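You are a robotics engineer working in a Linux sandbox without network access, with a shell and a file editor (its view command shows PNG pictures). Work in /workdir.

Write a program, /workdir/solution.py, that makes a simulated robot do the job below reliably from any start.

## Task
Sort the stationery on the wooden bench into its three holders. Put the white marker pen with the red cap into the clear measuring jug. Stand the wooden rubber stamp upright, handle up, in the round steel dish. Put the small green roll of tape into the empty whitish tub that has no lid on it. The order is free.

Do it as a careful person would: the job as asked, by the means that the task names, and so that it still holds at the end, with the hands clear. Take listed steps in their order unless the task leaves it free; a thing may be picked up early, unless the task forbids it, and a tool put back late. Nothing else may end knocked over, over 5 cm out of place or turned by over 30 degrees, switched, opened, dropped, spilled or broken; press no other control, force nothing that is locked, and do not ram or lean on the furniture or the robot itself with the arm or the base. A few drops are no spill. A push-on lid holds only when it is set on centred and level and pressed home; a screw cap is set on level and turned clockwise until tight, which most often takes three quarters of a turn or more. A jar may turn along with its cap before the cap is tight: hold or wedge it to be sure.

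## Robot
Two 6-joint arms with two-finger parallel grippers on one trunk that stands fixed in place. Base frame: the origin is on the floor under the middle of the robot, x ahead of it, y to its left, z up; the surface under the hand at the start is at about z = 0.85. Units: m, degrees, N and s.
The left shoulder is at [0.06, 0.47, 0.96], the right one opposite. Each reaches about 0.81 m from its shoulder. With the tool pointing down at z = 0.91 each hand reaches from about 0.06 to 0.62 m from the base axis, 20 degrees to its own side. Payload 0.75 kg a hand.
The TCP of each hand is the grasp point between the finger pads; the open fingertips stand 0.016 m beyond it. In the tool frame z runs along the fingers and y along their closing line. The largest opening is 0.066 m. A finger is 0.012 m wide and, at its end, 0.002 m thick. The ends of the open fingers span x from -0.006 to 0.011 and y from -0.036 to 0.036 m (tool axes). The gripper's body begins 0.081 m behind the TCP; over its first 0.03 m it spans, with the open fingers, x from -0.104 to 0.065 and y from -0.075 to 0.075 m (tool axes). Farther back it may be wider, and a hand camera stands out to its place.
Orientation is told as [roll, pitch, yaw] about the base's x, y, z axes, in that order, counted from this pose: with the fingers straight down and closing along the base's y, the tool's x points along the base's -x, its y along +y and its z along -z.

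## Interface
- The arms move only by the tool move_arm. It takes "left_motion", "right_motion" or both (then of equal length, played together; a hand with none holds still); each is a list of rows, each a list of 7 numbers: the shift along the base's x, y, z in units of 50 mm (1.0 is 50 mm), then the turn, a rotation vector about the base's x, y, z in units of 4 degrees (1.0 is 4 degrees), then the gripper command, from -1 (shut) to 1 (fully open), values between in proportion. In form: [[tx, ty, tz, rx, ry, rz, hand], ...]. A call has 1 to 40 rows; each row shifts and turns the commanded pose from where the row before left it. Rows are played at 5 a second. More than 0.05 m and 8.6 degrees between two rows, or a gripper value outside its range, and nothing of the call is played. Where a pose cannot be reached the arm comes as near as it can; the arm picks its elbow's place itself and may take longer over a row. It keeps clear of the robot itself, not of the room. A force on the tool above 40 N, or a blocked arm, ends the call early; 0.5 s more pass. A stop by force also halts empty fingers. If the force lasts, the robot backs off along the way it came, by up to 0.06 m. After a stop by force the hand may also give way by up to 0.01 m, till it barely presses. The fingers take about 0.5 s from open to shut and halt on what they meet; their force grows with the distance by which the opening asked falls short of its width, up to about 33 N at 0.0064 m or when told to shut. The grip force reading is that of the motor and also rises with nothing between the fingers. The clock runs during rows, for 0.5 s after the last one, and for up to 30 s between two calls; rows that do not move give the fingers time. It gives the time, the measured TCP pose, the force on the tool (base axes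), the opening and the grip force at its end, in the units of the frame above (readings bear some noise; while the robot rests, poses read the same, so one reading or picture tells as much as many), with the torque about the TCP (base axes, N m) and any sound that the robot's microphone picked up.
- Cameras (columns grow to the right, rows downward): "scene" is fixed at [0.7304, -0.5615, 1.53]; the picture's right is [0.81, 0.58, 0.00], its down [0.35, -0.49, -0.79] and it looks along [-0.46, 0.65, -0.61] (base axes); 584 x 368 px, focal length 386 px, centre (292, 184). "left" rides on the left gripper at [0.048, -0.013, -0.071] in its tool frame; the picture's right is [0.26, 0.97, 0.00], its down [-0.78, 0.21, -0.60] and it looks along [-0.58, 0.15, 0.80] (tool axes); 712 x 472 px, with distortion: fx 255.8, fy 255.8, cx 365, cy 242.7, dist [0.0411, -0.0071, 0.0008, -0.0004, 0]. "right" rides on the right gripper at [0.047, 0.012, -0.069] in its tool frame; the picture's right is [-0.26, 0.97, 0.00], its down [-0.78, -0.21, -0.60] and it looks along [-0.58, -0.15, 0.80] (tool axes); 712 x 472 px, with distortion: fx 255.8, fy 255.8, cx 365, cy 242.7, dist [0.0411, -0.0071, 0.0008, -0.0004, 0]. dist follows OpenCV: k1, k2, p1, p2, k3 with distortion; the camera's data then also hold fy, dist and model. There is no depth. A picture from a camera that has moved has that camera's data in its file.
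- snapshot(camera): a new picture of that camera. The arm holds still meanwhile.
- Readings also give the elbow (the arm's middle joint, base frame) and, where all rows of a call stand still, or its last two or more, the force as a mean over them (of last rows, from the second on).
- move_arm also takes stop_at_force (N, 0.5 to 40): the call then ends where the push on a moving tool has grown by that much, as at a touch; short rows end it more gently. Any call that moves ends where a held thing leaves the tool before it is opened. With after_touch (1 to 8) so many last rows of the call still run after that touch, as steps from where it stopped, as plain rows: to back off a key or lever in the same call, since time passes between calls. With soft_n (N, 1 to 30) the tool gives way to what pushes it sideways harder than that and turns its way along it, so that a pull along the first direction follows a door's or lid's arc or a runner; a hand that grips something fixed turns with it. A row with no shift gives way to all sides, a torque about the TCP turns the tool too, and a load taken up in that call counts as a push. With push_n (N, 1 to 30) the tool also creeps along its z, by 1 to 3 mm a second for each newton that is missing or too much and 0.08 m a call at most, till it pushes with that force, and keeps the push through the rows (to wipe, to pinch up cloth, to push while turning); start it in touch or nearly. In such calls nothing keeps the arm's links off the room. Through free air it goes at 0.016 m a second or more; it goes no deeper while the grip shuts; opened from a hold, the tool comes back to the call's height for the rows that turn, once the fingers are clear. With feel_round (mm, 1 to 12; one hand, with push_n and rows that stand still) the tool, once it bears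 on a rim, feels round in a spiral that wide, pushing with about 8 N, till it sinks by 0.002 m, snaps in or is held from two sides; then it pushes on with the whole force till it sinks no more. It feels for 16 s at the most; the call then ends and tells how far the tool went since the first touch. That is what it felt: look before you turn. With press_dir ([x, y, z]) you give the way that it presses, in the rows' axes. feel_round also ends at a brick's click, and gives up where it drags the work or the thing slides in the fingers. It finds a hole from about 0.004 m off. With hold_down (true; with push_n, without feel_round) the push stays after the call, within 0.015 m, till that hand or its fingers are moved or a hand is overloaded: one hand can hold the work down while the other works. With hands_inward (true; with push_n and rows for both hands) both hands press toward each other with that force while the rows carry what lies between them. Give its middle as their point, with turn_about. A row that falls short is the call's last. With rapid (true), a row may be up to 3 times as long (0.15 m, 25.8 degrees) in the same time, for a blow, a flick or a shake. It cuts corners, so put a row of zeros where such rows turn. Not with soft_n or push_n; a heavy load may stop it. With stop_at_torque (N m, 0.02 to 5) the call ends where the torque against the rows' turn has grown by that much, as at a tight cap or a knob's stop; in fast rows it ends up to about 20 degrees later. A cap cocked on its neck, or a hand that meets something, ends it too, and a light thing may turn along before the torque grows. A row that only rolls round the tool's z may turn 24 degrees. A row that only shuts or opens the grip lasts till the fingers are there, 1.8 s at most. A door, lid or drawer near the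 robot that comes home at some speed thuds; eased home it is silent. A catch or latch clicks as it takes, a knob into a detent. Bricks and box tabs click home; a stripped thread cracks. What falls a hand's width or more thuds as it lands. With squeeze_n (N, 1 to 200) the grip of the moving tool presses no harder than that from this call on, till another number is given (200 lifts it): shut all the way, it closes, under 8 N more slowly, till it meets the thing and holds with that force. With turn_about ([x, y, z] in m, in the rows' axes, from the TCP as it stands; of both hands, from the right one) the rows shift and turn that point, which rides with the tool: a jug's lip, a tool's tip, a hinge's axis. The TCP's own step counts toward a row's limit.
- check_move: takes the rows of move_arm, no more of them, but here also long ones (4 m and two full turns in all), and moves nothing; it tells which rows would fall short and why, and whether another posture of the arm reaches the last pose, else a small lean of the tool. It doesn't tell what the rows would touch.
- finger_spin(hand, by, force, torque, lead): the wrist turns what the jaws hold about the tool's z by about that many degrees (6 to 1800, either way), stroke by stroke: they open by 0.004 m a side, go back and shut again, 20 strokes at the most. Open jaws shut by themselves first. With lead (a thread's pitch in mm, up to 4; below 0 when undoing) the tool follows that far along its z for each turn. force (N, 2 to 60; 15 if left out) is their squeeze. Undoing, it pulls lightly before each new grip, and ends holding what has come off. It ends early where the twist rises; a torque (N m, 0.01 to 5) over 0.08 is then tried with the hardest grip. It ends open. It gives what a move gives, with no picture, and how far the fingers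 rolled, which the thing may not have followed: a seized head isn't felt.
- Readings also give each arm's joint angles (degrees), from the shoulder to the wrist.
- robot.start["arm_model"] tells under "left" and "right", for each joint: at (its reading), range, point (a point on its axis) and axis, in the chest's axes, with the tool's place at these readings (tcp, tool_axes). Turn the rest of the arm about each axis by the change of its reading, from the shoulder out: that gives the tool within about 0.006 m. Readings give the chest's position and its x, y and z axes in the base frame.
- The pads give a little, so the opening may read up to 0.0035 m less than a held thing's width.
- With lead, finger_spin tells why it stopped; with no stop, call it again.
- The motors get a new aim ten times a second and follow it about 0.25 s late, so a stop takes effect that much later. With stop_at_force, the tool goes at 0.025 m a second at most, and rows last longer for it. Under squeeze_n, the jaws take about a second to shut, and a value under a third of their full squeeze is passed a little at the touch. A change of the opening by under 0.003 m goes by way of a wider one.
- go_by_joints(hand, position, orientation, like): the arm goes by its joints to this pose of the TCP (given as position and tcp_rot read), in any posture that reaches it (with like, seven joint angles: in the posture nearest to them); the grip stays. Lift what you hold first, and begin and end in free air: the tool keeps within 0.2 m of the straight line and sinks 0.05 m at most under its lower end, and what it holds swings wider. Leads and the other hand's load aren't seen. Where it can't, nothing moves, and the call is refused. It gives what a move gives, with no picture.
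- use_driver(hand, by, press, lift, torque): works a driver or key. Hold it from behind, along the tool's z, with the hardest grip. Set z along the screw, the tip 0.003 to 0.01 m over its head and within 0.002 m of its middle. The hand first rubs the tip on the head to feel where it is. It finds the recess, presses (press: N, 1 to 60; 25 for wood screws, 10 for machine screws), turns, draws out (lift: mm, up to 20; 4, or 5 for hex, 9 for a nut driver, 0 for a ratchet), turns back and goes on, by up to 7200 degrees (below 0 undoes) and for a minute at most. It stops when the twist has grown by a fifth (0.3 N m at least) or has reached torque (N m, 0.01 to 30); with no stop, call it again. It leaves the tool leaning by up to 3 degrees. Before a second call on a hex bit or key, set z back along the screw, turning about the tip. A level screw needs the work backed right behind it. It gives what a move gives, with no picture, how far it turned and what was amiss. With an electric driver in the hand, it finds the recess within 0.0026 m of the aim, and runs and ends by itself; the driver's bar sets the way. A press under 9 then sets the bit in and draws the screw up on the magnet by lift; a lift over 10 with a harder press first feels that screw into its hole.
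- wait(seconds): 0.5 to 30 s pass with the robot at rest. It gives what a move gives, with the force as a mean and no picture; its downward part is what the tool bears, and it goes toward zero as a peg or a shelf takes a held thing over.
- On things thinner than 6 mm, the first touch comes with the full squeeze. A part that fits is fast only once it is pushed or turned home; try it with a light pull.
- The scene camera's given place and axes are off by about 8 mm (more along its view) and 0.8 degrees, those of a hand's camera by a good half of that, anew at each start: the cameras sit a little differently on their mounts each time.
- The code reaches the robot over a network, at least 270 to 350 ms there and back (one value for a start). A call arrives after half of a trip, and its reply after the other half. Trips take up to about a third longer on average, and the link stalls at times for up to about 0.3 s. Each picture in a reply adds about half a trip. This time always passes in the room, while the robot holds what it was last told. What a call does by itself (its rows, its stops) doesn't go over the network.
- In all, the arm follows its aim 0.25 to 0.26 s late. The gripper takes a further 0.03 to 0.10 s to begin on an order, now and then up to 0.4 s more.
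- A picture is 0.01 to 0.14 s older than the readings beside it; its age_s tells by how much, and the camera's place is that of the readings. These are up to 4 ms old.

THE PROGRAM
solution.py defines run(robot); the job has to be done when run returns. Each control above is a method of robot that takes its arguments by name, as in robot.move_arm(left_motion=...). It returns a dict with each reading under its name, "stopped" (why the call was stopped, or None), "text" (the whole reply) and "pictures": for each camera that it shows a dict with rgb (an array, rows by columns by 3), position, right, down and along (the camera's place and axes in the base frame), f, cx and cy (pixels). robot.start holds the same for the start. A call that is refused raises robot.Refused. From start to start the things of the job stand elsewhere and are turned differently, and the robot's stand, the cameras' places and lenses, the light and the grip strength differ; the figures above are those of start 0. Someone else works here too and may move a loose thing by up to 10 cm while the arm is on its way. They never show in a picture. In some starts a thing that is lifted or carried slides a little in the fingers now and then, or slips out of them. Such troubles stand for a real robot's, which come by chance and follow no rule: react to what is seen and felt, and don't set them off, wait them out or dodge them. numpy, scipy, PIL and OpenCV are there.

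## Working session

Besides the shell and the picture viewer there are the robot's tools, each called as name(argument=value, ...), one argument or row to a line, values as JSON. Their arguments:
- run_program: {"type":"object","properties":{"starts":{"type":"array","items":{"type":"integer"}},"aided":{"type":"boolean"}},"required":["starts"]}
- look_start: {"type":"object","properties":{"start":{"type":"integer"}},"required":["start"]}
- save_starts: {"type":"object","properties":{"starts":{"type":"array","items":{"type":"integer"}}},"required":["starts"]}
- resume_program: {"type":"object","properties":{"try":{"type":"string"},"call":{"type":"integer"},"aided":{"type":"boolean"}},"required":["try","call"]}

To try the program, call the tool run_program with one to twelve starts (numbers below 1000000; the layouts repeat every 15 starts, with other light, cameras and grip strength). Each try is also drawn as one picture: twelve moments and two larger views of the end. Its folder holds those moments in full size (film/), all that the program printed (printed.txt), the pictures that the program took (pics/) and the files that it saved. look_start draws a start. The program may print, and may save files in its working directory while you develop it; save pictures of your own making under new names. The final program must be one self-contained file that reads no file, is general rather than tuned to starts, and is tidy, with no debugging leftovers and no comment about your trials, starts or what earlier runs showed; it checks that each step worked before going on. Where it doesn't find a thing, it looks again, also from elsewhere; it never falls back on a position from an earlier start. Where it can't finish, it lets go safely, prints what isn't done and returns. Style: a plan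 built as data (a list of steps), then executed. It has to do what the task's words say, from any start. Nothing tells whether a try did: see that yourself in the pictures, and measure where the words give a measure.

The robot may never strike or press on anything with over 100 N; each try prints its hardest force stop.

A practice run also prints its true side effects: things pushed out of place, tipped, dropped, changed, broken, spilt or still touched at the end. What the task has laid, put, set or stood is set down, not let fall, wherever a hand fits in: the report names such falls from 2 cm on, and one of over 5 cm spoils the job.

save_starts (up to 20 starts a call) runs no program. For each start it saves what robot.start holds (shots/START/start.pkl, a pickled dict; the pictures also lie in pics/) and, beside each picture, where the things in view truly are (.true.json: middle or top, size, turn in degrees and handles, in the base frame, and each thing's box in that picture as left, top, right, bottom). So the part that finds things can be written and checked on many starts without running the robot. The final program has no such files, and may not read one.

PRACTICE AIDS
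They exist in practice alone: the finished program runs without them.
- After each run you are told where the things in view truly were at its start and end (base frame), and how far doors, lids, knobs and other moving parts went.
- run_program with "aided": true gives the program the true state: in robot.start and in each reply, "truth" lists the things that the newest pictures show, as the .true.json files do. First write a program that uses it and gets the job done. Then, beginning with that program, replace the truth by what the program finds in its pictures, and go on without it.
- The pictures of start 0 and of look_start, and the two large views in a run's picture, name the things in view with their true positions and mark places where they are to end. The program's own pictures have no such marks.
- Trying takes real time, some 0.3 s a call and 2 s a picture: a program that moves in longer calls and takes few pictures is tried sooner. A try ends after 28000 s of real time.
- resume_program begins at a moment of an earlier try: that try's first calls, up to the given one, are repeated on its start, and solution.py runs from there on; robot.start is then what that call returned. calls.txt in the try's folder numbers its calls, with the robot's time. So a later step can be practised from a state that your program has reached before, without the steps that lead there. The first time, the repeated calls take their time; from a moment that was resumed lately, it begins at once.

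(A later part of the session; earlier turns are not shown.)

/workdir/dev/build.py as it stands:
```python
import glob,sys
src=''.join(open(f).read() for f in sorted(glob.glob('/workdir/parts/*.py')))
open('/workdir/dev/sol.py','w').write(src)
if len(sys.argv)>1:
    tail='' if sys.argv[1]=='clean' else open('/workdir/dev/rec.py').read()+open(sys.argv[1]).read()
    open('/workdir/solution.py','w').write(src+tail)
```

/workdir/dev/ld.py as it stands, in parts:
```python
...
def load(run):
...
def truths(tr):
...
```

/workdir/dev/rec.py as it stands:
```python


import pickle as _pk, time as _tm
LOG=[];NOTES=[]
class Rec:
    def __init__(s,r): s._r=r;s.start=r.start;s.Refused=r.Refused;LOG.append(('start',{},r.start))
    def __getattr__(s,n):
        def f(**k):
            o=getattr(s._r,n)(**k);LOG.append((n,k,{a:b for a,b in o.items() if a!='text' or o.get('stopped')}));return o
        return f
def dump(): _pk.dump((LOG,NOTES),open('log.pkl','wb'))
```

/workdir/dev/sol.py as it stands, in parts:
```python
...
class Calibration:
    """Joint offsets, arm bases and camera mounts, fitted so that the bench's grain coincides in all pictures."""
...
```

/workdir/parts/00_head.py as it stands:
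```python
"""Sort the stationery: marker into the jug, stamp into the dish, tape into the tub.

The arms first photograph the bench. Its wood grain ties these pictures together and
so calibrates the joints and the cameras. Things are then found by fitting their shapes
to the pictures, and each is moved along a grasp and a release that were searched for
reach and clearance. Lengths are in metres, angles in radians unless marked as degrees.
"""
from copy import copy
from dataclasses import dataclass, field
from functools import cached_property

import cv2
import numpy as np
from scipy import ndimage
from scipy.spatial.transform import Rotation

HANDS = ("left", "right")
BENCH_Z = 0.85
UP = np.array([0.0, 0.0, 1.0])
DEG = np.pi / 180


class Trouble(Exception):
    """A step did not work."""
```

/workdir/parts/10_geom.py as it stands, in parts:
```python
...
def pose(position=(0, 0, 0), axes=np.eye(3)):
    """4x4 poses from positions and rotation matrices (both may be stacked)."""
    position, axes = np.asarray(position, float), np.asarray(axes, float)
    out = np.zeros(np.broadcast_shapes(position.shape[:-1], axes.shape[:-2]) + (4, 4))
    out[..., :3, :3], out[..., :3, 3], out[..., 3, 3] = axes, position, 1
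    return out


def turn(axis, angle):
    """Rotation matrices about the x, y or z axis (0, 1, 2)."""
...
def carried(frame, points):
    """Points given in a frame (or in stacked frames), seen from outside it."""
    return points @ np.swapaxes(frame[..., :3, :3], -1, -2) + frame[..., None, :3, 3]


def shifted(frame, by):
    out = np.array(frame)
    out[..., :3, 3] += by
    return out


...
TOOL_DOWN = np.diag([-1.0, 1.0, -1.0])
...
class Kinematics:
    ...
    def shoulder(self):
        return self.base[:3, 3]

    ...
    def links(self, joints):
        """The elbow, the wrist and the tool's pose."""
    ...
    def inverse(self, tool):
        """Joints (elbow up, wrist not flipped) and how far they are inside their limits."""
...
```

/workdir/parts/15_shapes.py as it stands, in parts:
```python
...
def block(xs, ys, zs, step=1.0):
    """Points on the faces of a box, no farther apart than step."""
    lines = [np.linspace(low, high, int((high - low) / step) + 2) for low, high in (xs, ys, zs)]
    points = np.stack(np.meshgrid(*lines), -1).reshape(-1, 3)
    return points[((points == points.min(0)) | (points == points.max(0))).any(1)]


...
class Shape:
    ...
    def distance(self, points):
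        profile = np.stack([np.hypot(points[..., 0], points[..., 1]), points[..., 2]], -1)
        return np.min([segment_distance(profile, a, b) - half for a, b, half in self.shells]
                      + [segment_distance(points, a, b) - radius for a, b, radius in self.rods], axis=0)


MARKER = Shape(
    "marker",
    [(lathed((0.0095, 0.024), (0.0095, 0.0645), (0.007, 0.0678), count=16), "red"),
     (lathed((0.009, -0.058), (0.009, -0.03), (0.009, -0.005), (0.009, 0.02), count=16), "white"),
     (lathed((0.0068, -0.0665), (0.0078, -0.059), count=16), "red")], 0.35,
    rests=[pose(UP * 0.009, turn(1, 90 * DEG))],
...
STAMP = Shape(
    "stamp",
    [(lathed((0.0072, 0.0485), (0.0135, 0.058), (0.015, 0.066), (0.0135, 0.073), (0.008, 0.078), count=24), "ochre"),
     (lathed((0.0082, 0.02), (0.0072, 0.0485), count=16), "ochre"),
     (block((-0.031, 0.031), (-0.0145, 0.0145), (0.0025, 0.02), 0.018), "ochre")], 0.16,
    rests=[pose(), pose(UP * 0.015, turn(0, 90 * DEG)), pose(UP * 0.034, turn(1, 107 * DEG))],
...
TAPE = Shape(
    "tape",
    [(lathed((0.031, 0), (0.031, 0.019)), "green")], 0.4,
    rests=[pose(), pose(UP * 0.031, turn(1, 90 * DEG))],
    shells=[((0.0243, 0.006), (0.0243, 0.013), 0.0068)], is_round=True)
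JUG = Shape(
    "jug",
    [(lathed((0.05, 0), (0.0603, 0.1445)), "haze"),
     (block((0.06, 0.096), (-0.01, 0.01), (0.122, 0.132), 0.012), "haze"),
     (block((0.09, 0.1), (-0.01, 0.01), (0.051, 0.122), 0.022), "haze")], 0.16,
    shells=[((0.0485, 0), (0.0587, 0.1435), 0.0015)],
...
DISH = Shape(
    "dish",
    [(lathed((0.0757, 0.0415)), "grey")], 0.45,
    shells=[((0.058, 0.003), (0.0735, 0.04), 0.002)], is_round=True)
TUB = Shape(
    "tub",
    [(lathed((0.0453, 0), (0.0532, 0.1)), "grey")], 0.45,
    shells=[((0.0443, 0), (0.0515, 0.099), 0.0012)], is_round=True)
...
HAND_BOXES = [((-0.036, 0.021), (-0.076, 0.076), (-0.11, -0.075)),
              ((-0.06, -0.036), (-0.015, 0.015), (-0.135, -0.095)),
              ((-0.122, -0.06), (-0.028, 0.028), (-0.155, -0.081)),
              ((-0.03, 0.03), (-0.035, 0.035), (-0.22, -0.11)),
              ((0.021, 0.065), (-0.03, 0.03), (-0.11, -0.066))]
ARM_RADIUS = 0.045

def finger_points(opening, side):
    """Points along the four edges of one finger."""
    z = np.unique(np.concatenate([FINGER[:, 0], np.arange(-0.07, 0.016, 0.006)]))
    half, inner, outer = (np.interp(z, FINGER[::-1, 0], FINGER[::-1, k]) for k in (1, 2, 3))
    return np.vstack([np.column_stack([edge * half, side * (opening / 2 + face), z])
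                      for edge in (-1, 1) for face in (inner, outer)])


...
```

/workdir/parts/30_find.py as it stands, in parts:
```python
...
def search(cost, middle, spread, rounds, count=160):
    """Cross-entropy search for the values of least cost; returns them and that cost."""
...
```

View /workdir/tmp/m.png

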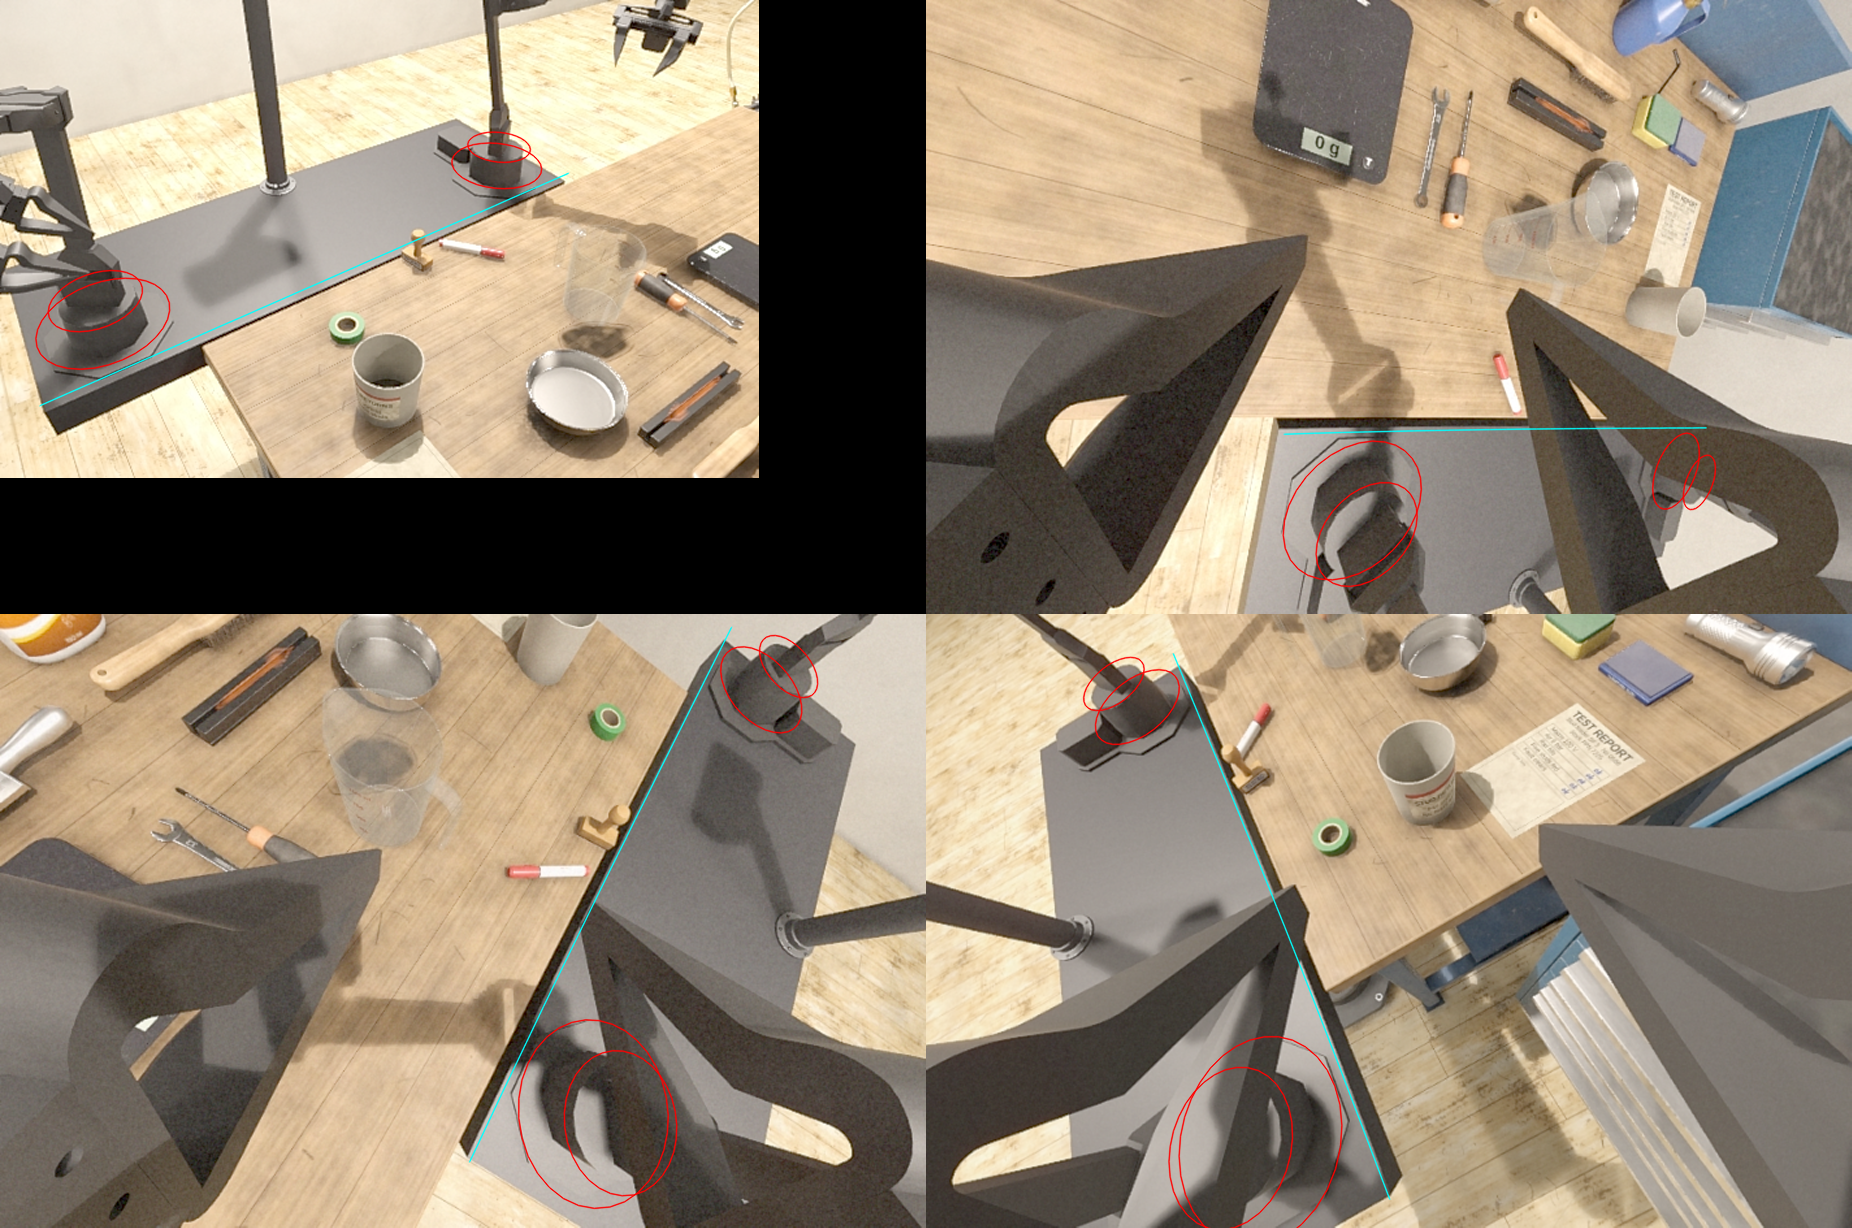

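```bash
cd /workdir && export OMP_NUM_THREADS=1 OPENBLAS_NUM_THREADS=1
cat > parts/40_plan.py <<'EOF'


# ---------------------------------------------------------------- planning grasps and releases

@dataclass(eq=False)
class Hold:
    """One way to grip a thing, from any side of its axis."""

    grip: np.ndarray    # the tool's pose in the thing's frame
    width: float        # between the shut fingers
    wide: float         # opening on the way to the thing
    loose: float        # opening that lets it go
    cost: float = 0.0

    @cached_property
    def grips(self):
        return pose(axes=turn(2, np.arange(24) * 15 * DEG)) @ self.grip


def gripping(point, tilt, depth):
    """The tool, tilted from above about its closing line, with this point so far beyond its TCP."""
    return pose(point, turn(1, tilt * DEG) @ TOOL_DOWN) @ pose((0, 0, -depth))


HOLDS = {
    MARKER: [Hold(pose(axes=turn(0, end)) @ gripping((0, 0, 0.042), tilt, 0.0105), 0.018, 0.05, 0.03)
             for end in (0, np.pi) for tilt in (-75, -65, -55, 55, 65, 75)],
    STAMP: [Hold(gripping((0, 0, 0.065), tilt, 0.003), 0.03, 0.064, 0.052)
            for tilt in (-30, -15, 0, 15, 30, 45, 55, 65)],
    TAPE: [Hold(gripping((0, side * 0.0243, 0.012), tilt, 0.0105), 0.0135, 0.036, 0.023, abs(tilt) / 40)
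           for side in (-1, 1) for tilt in (-15, 0, 15, 30)]
          + [Hold(pose((0, 0, 0.0095), turn(0, 90 * DEG)) @ gripping((0, 0, 0.02), 0, 0.003), 0.019, 0.05, 0.029)],
}


@dataclass
class Berth:
    """Where a thing is to be set down."""

    frame: np.ndarray   # middle of the floor; the thing's axes, but for a turn about the vertical
    rim: float          # height of what it has to be lifted over
    tilt: float         # how far it may lean as it is let go
    settled: float      # height of its middle once it has come to rest


def crowding(clearance):
    """The cost of the points' clearances (last axis); it rises steeply toward a touch."""
    short = (np.maximum(0.01 - clearance, 0) / 0.004) ** 2
    return short.max(-1) + 0.01 * short.sum(-1) + BARRED * (clearance.min(-1) < 0.0015)


def strain(room):
    """The cost of joints that near their limits."""
    return (np.maximum(0.12 - room, 0) / 0.08) ** 2 + BARRED * (room < 0)


class Layout:
    """Where the things stand, and the moves that keep clear of them."""

    HOVER = 0.07

    def __init__(self):
        self.frames = {}

    def room(self, points, reach=0.03):
        """Distances of points from the nearest thing, up to reach."""
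        room = np.full(points.shape[:-1], reach)
        for shape, frame in self.frames.items():
            corners = carried(frame, shape.corners)
            low, high = corners.min(0) - reach, corners.max(0) + reach
            near = points[..., 2] < high[2]
            for axis in (0, 1):
                near &= (points[..., axis] > low[axis]) & (points[..., axis] < high[axis])
            if near.any():
                room[near] = np.minimum(room[near], shape.distance((points[near] - frame[:3, 3]) @ frame[:3, :3]))
        return room

    def clearance(self, arm, joints, opening):
        """Clearances of points all over an arm; its body also keeps above the tools lying on the bench."""
        elbow, wrist, tool = arm.links(joints)
        fingers = carried(tool, np.vstack([finger_points(opening, side) for side in (-1, 1)]))
        body = carried(tool, HAND_POINTS)
        limb = elbow[..., None, :] + np.linspace(0, 1, 12)[:, None] * (wrist - elbow)[..., None, :]
        upper_arm = np.linalg.norm(body[..., ::8, :2] - arm.shoulder[:2], axis=-1) - 0.085
        return np.concatenate([
            np.minimum(self.room(fingers), 4 * (fingers[..., 2] - BENCH_Z) + 0.008),
            np.minimum(self.room(body, 0.035) - 0.005, (body[..., 2] - BENCH_Z - 0.01) / 3),
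            np.minimum(self.room(limb, 0.08), limb[..., 2] - BENCH_Z) - ARM_RADIUS, upper_arm], -1)

    def hover(self, grasp):
        return grasp @ pose((0, 0, -self.HOVER))

    def grasp_costs(self, arm, grasps, opening):
        """What it costs to come down to each of these tool poses and to lift from it."""
        joints, room = arm.inverse(np.stack([grasps, grasps @ pose((0, 0, -0.03)), self.hover(grasps),
                                             shifted(grasps, UP * 0.05)]))
        costs = strain(room.min(0)) + 0.1 * (joints[0, :, 3]**2 + 0.3 * joints[0, :, 5]**2)
        costs += BARRED * ((abs(joints - joints[0]).max((0, 2)) > 40 * DEG) | (grasps[:, 2, 2] > -0.3))
        able = costs < BARRED
        if able.any():
            costs[able] += crowding(np.hstack(self.clearance(arm, joints[:, able], opening)))
        return costs

    def release(self, arm, shape, held, opening, berth, near=None):
        """The best tool pose from which to let a thing go, the pose above it, and their cost."""
        middle = (shape.corners.max(0) + shape.corners.min(0)) / 2
        corners = shape.corners - middle
        grip = np.linalg.inv(held @ pose(middle))
        upright = berth.frame[:3, :3]
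        if shape is not STAMP and (upright @ grip[:3, 2])[2] > 0:
            upright = turn(0, np.pi) @ upright

        def poses(tries):
            axes = Rotation.from_rotvec(tries[:, 3:] * [berth.tilt, berth.tilt, 0]).as_matrix()
            axes = axes @ turn(2, tries[:, 5]) @ upright
            height = abs(tries[:, 2]) - (axes[:, 2] @ corners.T).min(1)
            frames = pose(berth.frame[:3, 3] + np.column_stack([tries[:, :2], height]), axes)
            rise = np.maximum(berth.rim + 0.025 - abs(tries[:, 2]), 0.03)
            return frames, height, np.stack([frames @ grip, shifted(frames @ grip, rise[:, None] * UP)])

        def cost(tries):
            frames, height, tools = poses(tries)
            joints, room = arm.inverse(tools)
            fall = np.maximum(height - berth.settled, 0)
            costs = (strain(room.min(0)) + 0.05 * (joints[0, :, 3]**2 + 0.3 * joints[0, :, 5]**2)
                     + BARRED * (abs(joints[1] - joints[0]).max(1) > 60 * DEG)
                     + (fall / 0.014)**2 + BARRED * (fall > 0.045) + (tries[:, 2] / 0.02)**2
                     + 0.3 * (tries[:, 3:5]**2).sum(1) + ((tries[:, :2] / 0.03)**2).sum(1) ** 2)
            able = costs < max(BARRED, np.quantile(costs, 0.3))
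            costs[able] += crowding(np.hstack([self.clearance(arm, joints[0, able], opening),
                                               self.room(carried(frames[able], corners)) + 0.002]))
            return np.where(able, costs, costs + 10 * BARRED)

        spread = np.array([0.01, 0.01, 0.02, 0.8, 0.8, 0.5])
        if near is None:
            yaws = np.arange(48) * 7.5 * DEG
            tries = np.random.default_rng(0).normal(size=(8, 48, 6)) * spread
            tries[..., 5] = yaws
            near = tries.reshape(-1, 6)[np.argmin(cost(tries.reshape(-1, 6)))]
        values, least = search(cost, near, spread * 0.7, rounds=12, count=96)
        low, high = poses(values[None])[2][:, 0]
        return Release(low, high, least, values)


@dataclass
class Release:
    low: np.ndarray
    high: np.ndarray
    cost: float
    values: np.ndarray
EOF
python3 - <<'EOF'
p='/workdir/parts/15_shapes.py';s=open(p).read()
s=s.replace('ARM_RADIUS = 0.045','HAND_POINTS = np.vstack([block(*box, step=0.013) for box in HAND_BOXES])\nHAND_POINTS = HAND_POINTS[(HAND_POINTS[:, 2] > -0.1) | (np.arange(len(HAND_POINTS)) % 3 == 0)]\nARM_RADIUS = 0.045')
open(p,'w').write(s)
p='/workdir/parts/00_head.py';s=open(p).read()
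s=s.replace('DEG = np.pi / 180\n','DEG = np.pi / 180\nBARRED = 100.0    # the cost of a move that must not be made\n')
open(p,'w').write(s)
EOF
python3 dev/build.py
cat > tmp/p1.py <<'EOF'
import sys,time,json,glob;sys.path.insert(0,'/workdir/dev')
from ld import *
def lay(i):
    st=pickle.load(open(f'/workdir/shots/{i}/start.pkl','rb'));tr={}
    for f in glob.glob(f'/workdir/shots/{i}/**/*.true.json',recursive=True):
        j=json.load(open(f));tr.update(truths(j if isinstance(j,list) else j.get('things',j.get('truth'))))
    return st,tr
B={TAPE:(TUB,.1,15*DEG,.0095),STAMP:(DISH,.042,0,.039),MARKER:(JUG,.145,30*DEG,.052)}
if __name__=='__main__':
  print(len(HAND_POINTS))
  for i in map(int,sys.argv[1:]):
    st,tr=lay(i);cal=Calibration(st)
    for sh,(ho,rim,tilt,sett) in B.items():
        if sh not in tr or ho not in tr: print(i,sh.name,'missing');continue
        t=time.time();L=Layout();L.frames=dict(tr);L2=Layout();L2.frames={k:v for k,v in tr.items() if k is not sh};res=[]
        berth=Berth(pose(tr[ho][:3,3]+UP*.003),rim,tilt,sett)
        for h in HANDS:
            arm=cal.arm(h)
            for k,hold in enumerate(HOLDS[sh]):
                c=L.grasp_costs(arm,tr[sh]@hold.grips,hold.wide);j=c.argmin()
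                if c[j]>=BARRED: continue
                r=L2.release(arm,sh,np.linalg.inv(hold.grips[j]),hold.loose,berth)
                q=arm.inverse(r.low)[0];F=r.low@np.linalg.inv(hold.grips[j]);P=carried(F,sh.corners)
                res.append((c[j]+r.cost+hold.cost,f'{h} k{k} pick {c[j]:.1f} rel {r.cost:.1f} clr {1000*L2.clearance(arm,q,hold.loose).min():.1f}/{1000*L2.room(P).min():.1f} drop {1000*abs(r.values[2]):.0f} fall {1000*((P[:,2].max()+P[:,2].min())/2-.853-sett):.0f} tilt {np.degrees(np.arccos(min(1,abs(F[2,2])))):.0f} lean {np.degrees(np.arccos(-r.low[2,2])):.0f}'))
        res.sort();print(i,sh.name,len([r for r in res if r[0]<BARRED]),'/',len(res),res[0][1] if res else None,f't {time.time()-t:.1f}',flush=True)
EOF
ls shots/0 shots/0/pics; head -c 400 shots/0/pics/*scene.true.json; python3 tmp/p1.py 0 1 2 3 4 5 6 7 > tmp/a.txt & python3 tmp/p1.py 8 9 10 11 12 13 14 > tmp/b.txt; wait; cat tmp/a.txt tmp/b.txt | sort -s -k2,2
```

```text
shots/0:
pics
start.pkl

shots/0/pics:
000_left.json
000_left.png
000_left.true.json
000_right.json
000_right.png
000_right.true.json
000_scene.json
000_scene.png
000_scene.true.json
{"time_s": 0.0, "things": [{"name": "marker pen", "centre": [0.318, 0.266, 0.859], "size": [0.135, 0.02, 0.018], "yaw": 164.0, "tilt": 0, "foot_top_z": [0.85, 0.868], "box": [327, 167, 363, 193]}, {"name": "sample jug", "centre": [0.512, 0.149, 0.922], "size": [0.173, 0.12, 0.145], "yaw": -172.0, "tilt": 0, "foot_top_z": [0.85, 0.995], "handles": [[0.432, 0.137, 0.93]], "box": [358, 172, 438, 247]475
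475
0 marker 3 / 6 left k3 pick 0.5 rel 3.5 clr 6.4/15.7 drop 9 fall 21 tilt 24 lean 31 t 0.7
1 marker 0 / 9 left k4 pick 0.2 rel 107.5 clr 0.6/30.0 drop 0 fall 16 tilt 4 lean 69 t 1.2
2 marker 4 / 8 left k3 pick 0.4 rel 1.7 clr 9.6/7.6 drop 6 fall 15 tilt 32 lean 23 t 0.9
3 marker 1 / 2 left k4 pick 0.0 rel 2.7 clr 7.4/5.4 drop 10 fall 16 tilt 37 lean 28 t 0.3
4 marker 5 / 12 left k3 pick 0.4 rel 2.5 clr 6.7/8.4 drop 2 fall 16 tilt 18 lean 37 t 1.1
5 marker 3 / 9 left k9 pick 0.4 rel 2.7 clr 7.7/10.3 drop 5 fall 19 tilt 18 lean 38 t 0.9
6 marker 7 / 10 left k10 pick 0.2 rel 2.5 clr 7.4/6.9 drop 8 fall 17 tilt 32 lean 33 t 1.0
7 marker 0 / 2 left k5 pick 0.1 rel 107.5 clr 0.7/10.1 drop 0 fall 13 tilt 22 lean 53 t 0.3
8 marker 0 / 2 left k5 pick 0.2 rel 106.7 clr 1.2/18.4 drop 0 fall 15 tilt 15 lean 61 t 0.3
9 marker 6 / 10 left k3 pick 0.4 rel 0.8 clr 9.3/8.2 drop 0 fall 9 tilt 32 lean 24 t 1.2
10 marker 3 / 5 left k3 pick 0.4 rel 3.2 clr 7.6/10.2 drop 7 fall 21 tilt 18 lean 38 t 0.6
11 marker 0 / 7 left k10 pick 0.1 rel 106.7 clr 1.3/30.0 drop 0 fall 16 tilt 8 lean 63 t 0.9
12 marker 2 / 3 left k10 pick 0.0 rel 1.9 clr 7.0/7.5 drop 5 fall 12 tilt 35 lean 30 t 0.4
13 marker 3 / 5 left k4 pick 0.0 rel 2.6 clr 7.5/5.5 drop 10 fall 17 tilt 35 lean 30 t 0.6
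14 marker 6 / 13 left k9 pick 0.4 rel 2.7 clr 8.5/12.7 drop 7 fall 20 tilt 21 lean 34 t 1.4
0 stamp 1 / 12 right k5 pick 0.1 rel 0.2 clr 10.0/11.9 drop 1 fall 0 tilt 0 lean 45 t 0.7
1 stamp 1 / 11 left k5 pick 0.1 rel 1.4 clr 12.0/5.8 drop 7 fall 6 tilt 0 lean 45 t 0.5
2 stamp 4 / 8 left k5 pick 0.2 rel 0.1 clr 9.9/18.9 drop 1 fall -0 tilt 0 lean 45 t 0.4
3 stamp 1 / 9 right k5 pick 0.2 rel 0.1 clr 9.9/18.2 drop 1 fall -0 tilt 0 lean 45 t 0.4
4 stamp 4 / 7 left k5 pick 0.1 rel 0.1 clr 9.9/16.7 drop 1 fall -0 tilt 0 lean 45 t 0.3
5 stamp 2 / 11 right k5 pick 0.1 rel 0.1 clr 9.9/17.3 drop 1 fall -0 tilt 0 lean 45 t 0.5
6 stamp 5 / 6 left k0 pick 0.0 rel 0.0 clr 22.4/20.5 drop 0 fall -1 tilt 0 lean 30 t 0.3
7 stamp 3 / 11 left k5 pick 0.1 rel 0.1 clr 9.9/16.8 drop 1 fall -0 tilt 0 lean 45 t 0.4
8 stamp 8 / 11 right k0 pick 0.0 rel 0.0 clr 27.7/19.4 drop 0 fall -1 tilt 0 lean 30 t 0.6
9 stamp 6 / 12 right k0 pick 0.0 rel 0.0 clr 27.6/21.2 drop 0 fall -1 tilt 0 lean 30 t 0.5
10 stamp 4 / 10 right k0 pick 0.0 rel 0.0 clr 27.6/18.9 drop 0 fall -1 tilt 0 lean 30 t 0.5
11 stamp 8 / 9 right k1 pick 0.0 rel 0.0 clr 24.4/17.2 drop 0 fall -1 tilt 0 lean 15 t 0.6
12 stamp 1 / 9 left k5 pick 0.1 rel 0.2 clr 9.9/8.8 drop 1 fall -0 tilt 0 lean 45 t 0.5
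13 stamp 3 / 9 right k0 pick 0.0 rel 0.0 clr 27.6/16.4 drop 0 fall -1 tilt 0 lean 30 t 0.5
14 stamp 7 / 9 left k0 pick 0.0 rel 0.0 clr 27.6/21.2 drop 0 fall -1 tilt 0 lean 30 t 0.6
0 tape 8 / 14 right k1 pick 0.2 rel 5.0 clr 4.1/5.9 drop 12 fall 19 tilt 15 lean 15 t 1.1
1 tape 8 / 10 right k5 pick 0.2 rel 5.0 clr 4.2/6.0 drop 12 fall 19 tilt 14 lean 14 t 0.8
2 tape 6 / 14 right k5 pick 0.2 rel 6.4 clr 4.4/3.2 drop 18 fall 24 tilt 12 lean 12 t 1.3
3 tape 8 / 8 right k1 pick 0.2 rel 5.2 clr 5.1/10.1 drop 14 fall 22 tilt 17 lean 17 t 0.7
4 tape 8 / 10 right k5 pick 0.2 rel 5.1 clr 4.2/5.8 drop 12 fall 19 tilt 14 lean 14 t 0.8
5 tape 6 / 8 right k2 pick 0.8 rel 5.2 clr 4.2/5.9 drop 10 fall 19 tilt 18 lean 16 t 0.6
6 tape 5 / 14 left k1 pick 0.2 rel 6.7 clr 5.0/8.8 drop 15 fall 26 tilt 23 lean 23 t 0.9
7 tape 8 / 10 right k1 pick 0.2 rel 5.2 clr 4.9/10.0 drop 13 fall 22 tilt 18 lean 18 t 0.7
8 tape 8 / 8 right k5 pick 0.2 rel 5.1 clr 4.2/6.1 drop 12 fall 19 tilt 15 lean 15 t 0.8
9 tape 8 / 8 right k5 pick 0.2 rel 5.3 clr 4.2/5.4 drop 13 fall 20 tilt 14 lean 14 t 0.7
10 tape 8 / 8 right k1 pick 0.2 rel 5.1 clr 4.2/5.9 drop 12 fall 19 tilt 14 lean 14 t 0.7
11 tape 8 / 8 right k1 pick 0.2 rel 5.1 clr 4.2/6.2 drop 12 fall 19 tilt 15 lean 15 t 0.8
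12 tape 0 / 10 right k4 pick 0.8 rel 108.9 clr 0.7/-0.8 drop 1 fall 12 tilt 24 lean 37 t 0.8
13 tape 8 / 8 right k5 pick 0.2 rel 5.0 clr 4.2/6.2 drop 11 fall 19 tilt 16 lean 16 t 0.7
14 tape 8 / 10 right k5 pick 0.2 rel 5.2 clr 4.2/5.5 drop 13 fall 20 tilt 14 lean 14 t 0.9
```

```bash
cd /workdir && export OMP_NUM_THREADS=1 OPENBLAS_NUM_THREADS=1; sed -i 's/res.sort();print/res.sort();ALL and [print("    ",r[1]) for r in res];print/; s/^B={/ALL=os.environ.get("ALL");ONLY=os.environ.get("ONLY")\nB={/; s/        if sh not in tr or ho/        if ONLY and sh.name!=ONLY: continue\n        if sh not in tr or ho/' tmp/p1.py; ALL=1 ONLY=marker python3 tmp/p1.py 1 7 8 11; ALL=1 ONLY=stamp python3 tmp/p1.py 1 3;  ALL=1 ONLY=tape python3 tmp/p1.py 12; python3 -c "
import sys;sys.path.insert(0,'tmp')
from p1 import *
for i in range(15):
    st,tr=lay(i);print(i,' '.join(f'{s.name} {T[0,3]:.2f},{T[1,3]:.2f}'+(f',{np.degrees(np.arctan2(T[1,2],T[0,2])):.0f}' if s is MARKER else '') for s,T in sorted(tr.items(),key=lambda x:x[0].name)))
print(Calibration(st).nominal['left'].limits/DEG)"
```

```text
475
     left k4 pick 0.2 rel 107.5 clr 0.6/30.0 drop 0 fall 16 tilt 4 lean 69
     left k10 pick 0.1 rel 107.8 clr 0.5/30.0 drop 0 fall 16 tilt 6 lean 71
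     left k9 pick 0.4 rel 107.5 clr 0.7/30.0 drop 1 fall 16 tilt 9 lean 64
     left k1 pick 0.0 rel 108.0 clr 0.8/24.0 drop 3 fall 19 tilt 7 lean 71
     left k0 pick 0.0 rel 108.1 clr 0.3/19.2 drop 1 fall 16 tilt 8 lean 68
     left k6 pick 0.1 rel 108.0 clr 0.4/25.3 drop 1 fall 17 tilt 6 lean 75
     left k11 pick 0.1 rel 108.3 clr 0.3/20.7 drop 0 fall 16 tilt 8 lean 72
     left k5 pick 0.2 rel 108.2 clr 0.3/20.6 drop 0 fall 14 tilt 18 lean 69
     left k7 pick 0.1 rel 108.7 clr 0.0/4.5 drop 1 fall 7 tilt 37 lean 94
1 marker 0 / 9 left k4 pick 0.2 rel 107.5 clr 0.6/30.0 drop 0 fall 16 tilt 4 lean 69 t 1.2
     left k5 pick 0.1 rel 107.5 clr 0.7/10.1 drop 0 fall 13 tilt 22 lean 53
     left k11 pick 2.3 rel 106.8 clr 1.2/19.6 drop 0 fall 15 tilt 13 lean 63
7 marker 0 / 2 left k5 pick 0.1 rel 107.5 clr 0.7/10.1 drop 0 fall 13 tilt 22 lean 53 t 0.3
     left k5 pick 0.2 rel 106.7 clr 1.2/18.4 drop 0 fall 15 tilt 15 lean 61
     right k5 pick 0.0 rel 108.4 clr 0.0/0.3 drop 1 fall 3 tilt 44 lean 66
8 marker 0 / 2 left k5 pick 0.2 rel 106.7 clr 1.2/18.4 drop 0 fall 15 tilt 15 lean 61 t 0.3
     left k10 pick 0.1 rel 106.7 clr 1.3/30.0 drop 0 fall 16 tilt 8 lean 63
     left k11 pick 0.0 rel 106.8 clr 1.2/13.8 drop 0 fall 15 tilt 11 lean 67
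     left k6 pick 0.1 rel 106.8 clr 1.2/9.2 drop 0 fall 14 tilt 19 lean 58
     left k7 pick 0.1 rel 107.0 clr 1.2/30.0 drop 1 fall 16 tilt 5 lean 66
     left k5 pick 0.9 rel 106.9 clr 1.0/7.8 drop 0 fall 14 tilt 19 lean 56
     left k9 pick 0.4 rel 107.6 clr 0.5/15.2 drop 0 fall 15 tilt 13 lean 61
     right k5 pick 0.3 rel 115.1 clr -0.5/-1.2 drop 32 fall 19 tilt 61 lean 70
11 marker 0 / 7 left k10 pick 0.1 rel 106.7 clr 1.3/30.0 drop 0 fall 16 tilt 8 lean 63 t 1.0
475
     left k5 pick 0.1 rel 1.4 clr 12.0/5.8 drop 7 fall 6 tilt 0 lean 45
     left k4 pick 0.1 rel 149.0 clr 30.0/0.4 drop 35 fall 34 tilt 0 lean 30
     left k0 pick 0.0 rel 175.3 clr 25.7/0.2 drop 22 fall 20 tilt 0 lean 30
     right k5 pick 0.2 rel 191.1 clr 16.5/-0.4 drop 23 fall 22 tilt 0 lean 45
     left k3 pick 0.0 rel 480.9 clr 30.0/2.4 drop 37 fall 36 tilt 0 lean 15
     left k1 pick 0.0 rel 550.8 clr 28.0/0.5 drop 25 fall 23 tilt 0 lean 15
     right k4 pick 0.1 rel 630.1 clr 12.3/-1.4 drop 4 fall 3 tilt 0 lean 30
     right k0 pick 0.0 rel 679.8 clr 19.6/1.4 drop 16 fall 15 tilt 0 lean 30
     left k2 pick 0.0 rel 1146.3 clr 29.6/1.8 drop 24 fall 23 tilt 0 lean 0
     right k3 pick 0.1 rel 1484.5 clr 29.5/-1.1 drop 6 fall 5 tilt 0 lean 15
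     right k1 pick 0.0 rel 1503.1 clr 29.3/0.9 drop 6 fall 5 tilt 0 lean 15
1 stamp 1 / 11 left k5 pick 0.1 rel 1.4 clr 12.0/5.8 drop 7 fall 6 tilt 0 lean 45 t 0.5
     right k5 pick 0.2 rel 0.1 clr 9.9/18.2 drop 1 fall -0 tilt 0 lean 45
     right k0 pick 0.0 rel 115.2 clr 30.0/1.0 drop 18 fall 17 tilt 0 lean 30
     left k5 pick 0.1 rel 132.8 clr 10.8/1.3 drop 16 fall 15 tilt 0 lean 45
     right k4 pick 0.2 rel 232.4 clr -4.4/-1.0 drop 4 fall 3 tilt 0 lean 30
     left k4 pick 0.1 rel 392.9 clr -0.3/-1.5 drop 9 fall 8 tilt 0 lean 30
     left k0 pick 0.0 rel 411.8 clr 4.8/-1.1 drop 5 fall 3 tilt 0 lean 30
     left k1 pick 0.0 rel 992.0 clr -6.1/-0.9 drop 10 fall 9 tilt 0 lean 15
     left k3 pick 0.0 rel 1031.0 clr -5.4/-1.4 drop 17 fall 16 tilt 0 lean 15
     left k2 pick 0.0 rel 1984.0 clr -3.9/-1.7 drop 2 fall 1 tilt 0 lean 0
3 stamp 1 / 9 right k5 pick 0.2 rel 0.1 clr 9.9/18.2 drop 1 fall -0 tilt 0 lean 45 t 0.5
475
     right k4 pick 0.8 rel 108.9 clr 0.7/-0.8 drop 1 fall 12 tilt 24 lean 37
     right k6 pick 0.8 rel 109.0 clr 0.5/-1.2 drop 6 fall 14 tilt 16 lean 29
     right k0 pick 0.8 rel 109.1 clr 0.0/-0.9 drop 0 fall 8 tilt 14 lean 26
     right k2 pick 0.8 rel 110.0 clr 0.3/-0.8 drop 7 fall 18 tilt 21 lean 36
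     right k5 pick 0.2 rel 111.0 clr 0.9/-0.6 drop 3 fall 21 tilt 40 lean 40
     right k1 pick 0.3 rel 111.1 clr -0.4/0.1 drop 2 fall 15 tilt 28 lean 28
     right k7 pick 3.7 rel 109.8 clr 0.0/0.9 drop 10 fall 16 tilt 12 lean 37
     left k7 pick 3.8 rel 109.7 clr 0.2/-0.5 drop 4 fall 14 tilt 19 lean 39
     right k3 pick 3.8 rel 109.9 clr -0.1/2.9 drop 11 fall 15 tilt 9 lean 37
     left k3 pick 3.8 rel 110.7 clr -0.3/-1.0 drop 6 fall 14 tilt 16 lean 42
12 tape 0 / 10 right k4 pick 0.8 rel 108.9 clr 0.7/-0.8 drop 1 fall 12 tilt 24 lean 37 t 0.8
0 dish 0.61,-0.03 jug 0.53,0.15 marker 0.32,0.27,164 stamp 0.25,-0.02 tape 0.26,-0.11 tub 0.46,-0.22
1 dish 0.65,0.04 jug 0.67,0.24 marker 0.40,0.19,-89 stamp 0.31,0.05 tape 0.34,-0.12 tub 0.49,-0.23
2 dish 0.57,0.02 jug 0.50,0.19 marker 0.28,0.15,-155 stamp 0.44,-0.02 tape 0.26,-0.10 tub 0.52,-0.14
3 dish 0.62,-0.05 jug 0.52,0.17 marker 0.28,0.28,147 stamp 0.36,0.08 tape 0.25,-0.23 tub 0.44,-0.16
4 dish 0.57,-0.01 jug 0.58,0.21 marker 0.31,0.14,97 stamp 0.38,0.13 tape 0.26,-0.18 tub 0.38,-0.21
5 dish 0.64,-0.07 jug 0.52,0.12 marker 0.24,0.04,-124 stamp 0.26,-0.06 tape 0.41,-0.26 tub 0.43,-0.04
6 dish 0.66,0.36 jug 0.61,0.53 marker 0.32,0.58,86 stamp 0.39,0.30 tape 0.31,0.11 tub 0.50,0.07
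7 dish 0.64,0.08 jug 0.52,0.28 marker 0.27,0.20,38 stamp 0.23,0.09 tape 0.31,-0.12 tub 0.48,-0.15
8 dish 0.51,-0.03 jug 0.37,0.17 marker 0.26,0.09,-89 stamp 0.23,-0.07 tape 0.27,-0.30 tub 0.45,-0.33
9 dish 0.54,-0.04 jug 0.43,0.26 marker 0.27,0.22,111 stamp 0.28,-0.03 tape 0.38,-0.19 tub 0.39,-0.33
10 dish 0.58,-0.06 jug 0.56,0.17 marker 0.40,0.21,-130 stamp 0.44,-0.00 tape 0.27,-0.24 tub 0.43,-0.28
11 dish 0.50,-0.06 jug 0.59,0.11 marker 0.35,0.10,-90 stamp 0.39,-0.06 tape 0.23,-0.32 tub 0.48,-0.21
12 dish 0.71,0.17 jug 0.55,0.34 marker 0.37,0.32,-30 stamp 0.34,0.11 tape 0.42,-0.06 tub 0.56,-0.02
13 dish 0.59,-0.07 jug 0.52,0.16 marker 0.39,0.21,125 stamp 0.40,-0.06 tape 0.36,-0.16 tub 0.49,-0.27
14 dish 0.52,0.01 jug 0.56,0.21 marker 0.28,0.11,67 stamp 0.38,0.10 tape 0.26,-0.16 tub 0.42,-0.18
[[-170.  170.]
 [ -99.   65.]
 [   7.  173.]
 [-170.  170.]
 [-100.  121.]
 [-170.  170.]]
```

```bash
cd /workdir && export OMP_NUM_THREADS=1 OPENBLAS_NUM_THREADS=1; python3 -c "
import sys;sys.path.insert(0,'tmp')
from p1 import *
st,tr=lay(1);cal=Calibration(st);L=Layout();L.frames=dict(tr);arm=cal.arm('left')
h=HOLDS[STAMP][6];G=tr[STAMP]@h.grips
q,room=arm.inverse(G);c=L.clearance(arm,q,h.wide);n=len(finger_points(.06,1))*2
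for i in range(0,24,2): print(np.round(q[i]/DEG),round(room[i],2),round(c[i].min(),4),c[i].argmin()-n,HAND_POINTS[min(c[i].argmin()-n,474)])
"
```

```text
[ 47.  72.  11.  45. 135.  59.] -0.31 0.0008 201 [-0.122 -0.028 -0.081]
[ 42.  46.  62.  47. 101.  59.] 0.33 0.0011 201 [-0.122 -0.028 -0.081]
[39. 31. 91. 59. 73. 63.] 0.6 -0.0089 249 [-0.122  0.006 -0.081]
[ 43.  18. 113.  78.  45.  65.] 0.64 0.0011 201 [-0.122 -0.028 -0.081]
[ 54.  11. 125. 124.  16.  45.] 0.14 0.0011 201 [-0.122 -0.028 -0.081]
[  69.   12.  122. -103.   24.  -58.] 0.28 0.0011 201 [-0.122 -0.028 -0.081]
[ 78.  21. 107. -71.  53. -65.] 0.76 0.0011 201 [-0.122 -0.028 -0.081]
[ 79.  35.  83. -55.  81. -62.] 0.53 0.0011 201 [-0.122 -0.028 -0.081]
[ 75.  52.  52. -45. 109. -57.] 0.2 0.0011 201 [-0.122 -0.028 -0.081]
[ 69.  72.  11. -40. 140. -52.] -0.59 0.0003 201 [-0.122 -0.028 -0.081]
[ 62.  73.  11. -13. 150. -16.] -1.19 -0.0007 201 [-0.122 -0.028 -0.081]
[ 54.  72.  11.  23. 148.  28.] -1.08 -0.0005 201 [-0.122 -0.028 -0.081]
```

```bash
cd /workdir && export OMP_NUM_THREADS=1 OPENBLAS_NUM_THREADS=1; python3 - <<'EOF'
p='/workdir/parts/40_plan.py';s=open(p).read()
s=s.replace("for tilt in (-30, -15, 0, 15, 30, 45, 55, 65)]","for tilt in (-65, -55, -45, -30, -15, 0, 15, 30)]")
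s=s.replace("for tilt in (-15, 0, 15, 30)]","for tilt in (-30, -15, 0, 15)]")
s=s.replace('''            axes = axes @ turn(2, tries[:, 5]) @ upright
            height = abs(tries[:, 2]) - (axes[:, 2] @ corners.T).min(1)
            frames = pose(berth.frame[:3, 3] + np.column_stack([tries[:, :2], height]), axes)
''','''            axes = axes @ upright
            height = abs(tries[:, 2]) - (axes[:, 2] @ corners.T).min(1)
            frames = pose(berth.frame[:3, 3], turn(2, tries[:, 5])) @ pose(np.column_stack([tries[:, :2], height]), axes)
''')
a=s.index("        spread = np.array([0.01, 0.01, 0.02");b=s.index("        low, high = poses")
s=s[:a]+'''        spread = np.array([0.01, 0.01, 0.012, 0.8, 0.8, 0.5])
        if near is None:
            tries = np.random.default_rng(0).uniform(-1, 1, (900, 6)) * [0.02, 0.02, 0.04, 1.5, 1.5, np.pi]
            near = tries[np.argmin(cost(tries))]
        values, least = search(cost, near, spread * 0.6, rounds=14, count=96)
'''+s[b:]
open(p,'w').write(s)
EOF
python3 dev/build.py; python3 tmp/p1.py 0 1 2 3 4 5 6 7 > tmp/a.txt & python3 tmp/p1.py 8 9 10 11 12 13 14 > tmp/b.txt; wait; cat tmp/a.txt tmp/b.txt | sort -s -k2,2
```

```text
475
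475
0 marker 3 / 6 left k4 pick 0.1 rel 2.4 clr 6.8/6.3 drop 7 fall 15 tilt 33 lean 32 t 1.0
1 marker 0 / 9 left k11 pick 0.1 rel 107.5 clr 0.6/21.1 drop 0 fall 16 tilt 6 lean 69 t 1.7
2 marker 4 / 8 left k3 pick 0.4 rel 0.8 clr 9.3/7.3 drop 0 fall 8 tilt 34 lean 22 t 1.2
3 marker 2 / 2 left k4 pick 0.0 rel 3.6 clr 8.4/6.7 drop 15 fall 22 tilt 35 lean 30 t 0.3
4 marker 9 / 12 left k3 pick 0.4 rel 3.4 clr 8.2/13.5 drop 9 fall 22 tilt 21 lean 36 t 1.5
5 marker 5 / 9 left k10 pick 0.1 rel 3.7 clr 6.3/8.4 drop 11 fall 20 tilt 32 lean 35 t 1.4
6 marker 8 / 10 left k3 pick 0.5 rel 2.1 clr 8.2/11.4 drop 5 fall 17 tilt 25 lean 32 t 1.5
7 marker 2 / 2 left k5 pick 0.1 rel 4.4 clr 6.1/4.0 drop 16 fall 20 tilt 40 lean 35 t 0.4
8 marker 1 / 2 left k5 pick 0.2 rel 4.6 clr 6.1/4.0 drop 17 fall 21 tilt 40 lean 35 t 0.4
9 marker 10 / 10 left k3 pick 0.4 rel 0.8 clr 9.7/7.7 drop 0 fall 8 tilt 33 lean 22 t 1.7
10 marker 5 / 5 left k3 pick 0.4 rel 3.5 clr 7.3/12.1 drop 9 fall 22 tilt 18 lean 37 t 0.7
11 marker 0 / 7 left k10 pick 0.1 rel 106.9 clr 1.2/30.0 drop 0 fall 16 tilt 7 lean 60 t 1.1
12 marker 3 / 3 left k10 pick 0.0 rel 2.2 clr 8.2/6.2 drop 9 fall 16 tilt 35 lean 30 t 0.5
13 marker 4 / 5 left k3 pick 0.4 rel 3.2 clr 8.5/10.6 drop 9 fall 22 tilt 22 lean 34 t 0.7
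14 marker 9 / 13 left k10 pick 0.2 rel 2.3 clr 7.9/6.9 drop 8 fall 16 tilt 34 lean 31 t 1.9
0 stamp 6 / 16 right k2 pick 0.2 rel 0.0 clr 19.5/15.3 drop 0 fall -1 tilt 0 lean 45 t 1.3
1 stamp 4 / 15 left k1 pick 0.2 rel 0.0 clr 13.9/17.2 drop 0 fall -1 tilt 0 lean 55 t 1.0
2 stamp 8 / 12 left k2 pick 0.0 rel 0.0 clr 11.4/12.8 drop 0 fall -1 tilt 0 lean 45 t 1.0
3 stamp 6 / 13 right k2 pick 0.0 rel 0.0 clr 19.4/20.8 drop 0 fall -1 tilt 0 lean 45 t 1.0
4 stamp 7 / 11 right k2 pick 0.0 rel 0.0 clr 19.5/14.3 drop 0 fall -1 tilt 0 lean 45 t 0.8
5 stamp 5 / 15 right k2 pick 0.2 rel 0.0 clr 19.4/20.5 drop 0 fall -1 tilt 0 lean 45 t 1.1
6 stamp 7 / 8 left k3 pick 0.0 rel 0.0 clr 27.6/15.9 drop 0 fall -1 tilt 0 lean 30 t 0.7
7 stamp 5 / 15 left k2 pick 0.2 rel 0.0 clr 19.4/21.7 drop 0 fall -1 tilt 0 lean 45 t 1.0
8 stamp 12 / 15 right k3 pick 0.0 rel 0.0 clr 27.6/20.2 drop 0 fall -1 tilt 0 lean 30 t 1.2
9 stamp 10 / 16 right k3 pick 0.0 rel 0.0 clr 27.6/15.5 drop 0 fall -1 tilt 0 lean 30 t 1.2
10 stamp 8 / 14 right k3 pick 0.0 rel 0.0 clr 27.6/20.1 drop 0 fall -1 tilt 0 lean 30 t 1.0
11 stamp 12 / 13 right k4 pick 0.0 rel 0.0 clr 22.5/19.3 drop 0 fall -1 tilt 0 lean 15 t 1.1
12 stamp 3 / 13 left k2 pick 0.2 rel 0.0 clr 19.5/14.3 drop 0 fall -1 tilt 0 lean 45 t 0.9
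13 stamp 7 / 13 right k3 pick 0.0 rel 0.0 clr 27.6/16.5 drop 0 fall -1 tilt 0 lean 30 t 0.9
14 stamp 10 / 13 left k3 pick 0.0 rel 0.0 clr 27.6/19.4 drop 0 fall -1 tilt 0 lean 30 t 1.0
0 tape 7 / 14 right k6 pick 0.2 rel 5.0 clr 4.2/6.1 drop 11 fall 19 tilt 15 lean 15 t 1.7
1 tape 8 / 10 right k6 pick 0.2 rel 5.1 clr 4.2/5.8 drop 12 fall 19 tilt 14 lean 14 t 1.2
2 tape 6 / 14 right k6 pick 0.2 rel 5.1 clr 4.2/6.2 drop 11 fall 19 tilt 15 lean 15 t 1.6
3 tape 8 / 8 right k2 pick 0.2 rel 5.1 clr 4.2/5.4 drop 13 fall 20 tilt 14 lean 14 t 1.0
4 tape 8 / 10 right k6 pick 0.2 rel 5.0 clr 4.2/6.1 drop 11 fall 19 tilt 15 lean 15 t 1.2
5 tape 8 / 8 right k6 pick 0.2 rel 5.1 clr 4.2/6.0 drop 12 fall 19 tilt 15 lean 15 t 0.9
6 tape 5 / 14 left k6 pick 0.2 rel 6.5 clr 2.3/0.3 drop 10 fall 15 tilt 9 lean 9 t 1.3
7 tape 8 / 10 right k2 pick 0.2 rel 5.0 clr 4.2/6.0 drop 12 fall 19 tilt 15 lean 15 t 1.0
8 tape 8 / 8 right k6 pick 0.2 rel 5.2 clr 4.2/5.2 drop 13 fall 20 tilt 13 lean 13 t 1.0
9 tape 8 / 8 right k6 pick 0.2 rel 5.0 clr 4.2/6.1 drop 11 fall 19 tilt 15 lean 15 t 1.0
10 tape 8 / 8 right k6 pick 0.2 rel 5.0 clr 4.2/6.2 drop 11 fall 19 tilt 15 lean 15 t 1.0
11 tape 8 / 8 right k6 pick 0.2 rel 5.1 clr 4.2/5.5 drop 13 fall 20 tilt 14 lean 14 t 1.0
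12 tape 0 / 10 right k1 pick 0.8 rel 108.1 clr 0.7/-1.1 drop 2 fall 10 tilt 16 lean 31 t 1.0
13 tape 8 / 8 right k2 pick 0.2 rel 5.1 clr 4.2/5.1 drop 13 fall 20 tilt 13 lean 13 t 1.0
14 tape 8 / 10 right k6 pick 0.2 rel 5.0 clr 4.2/6.1 drop 11 fall 19 tilt 15 lean 15 t 1.1
```

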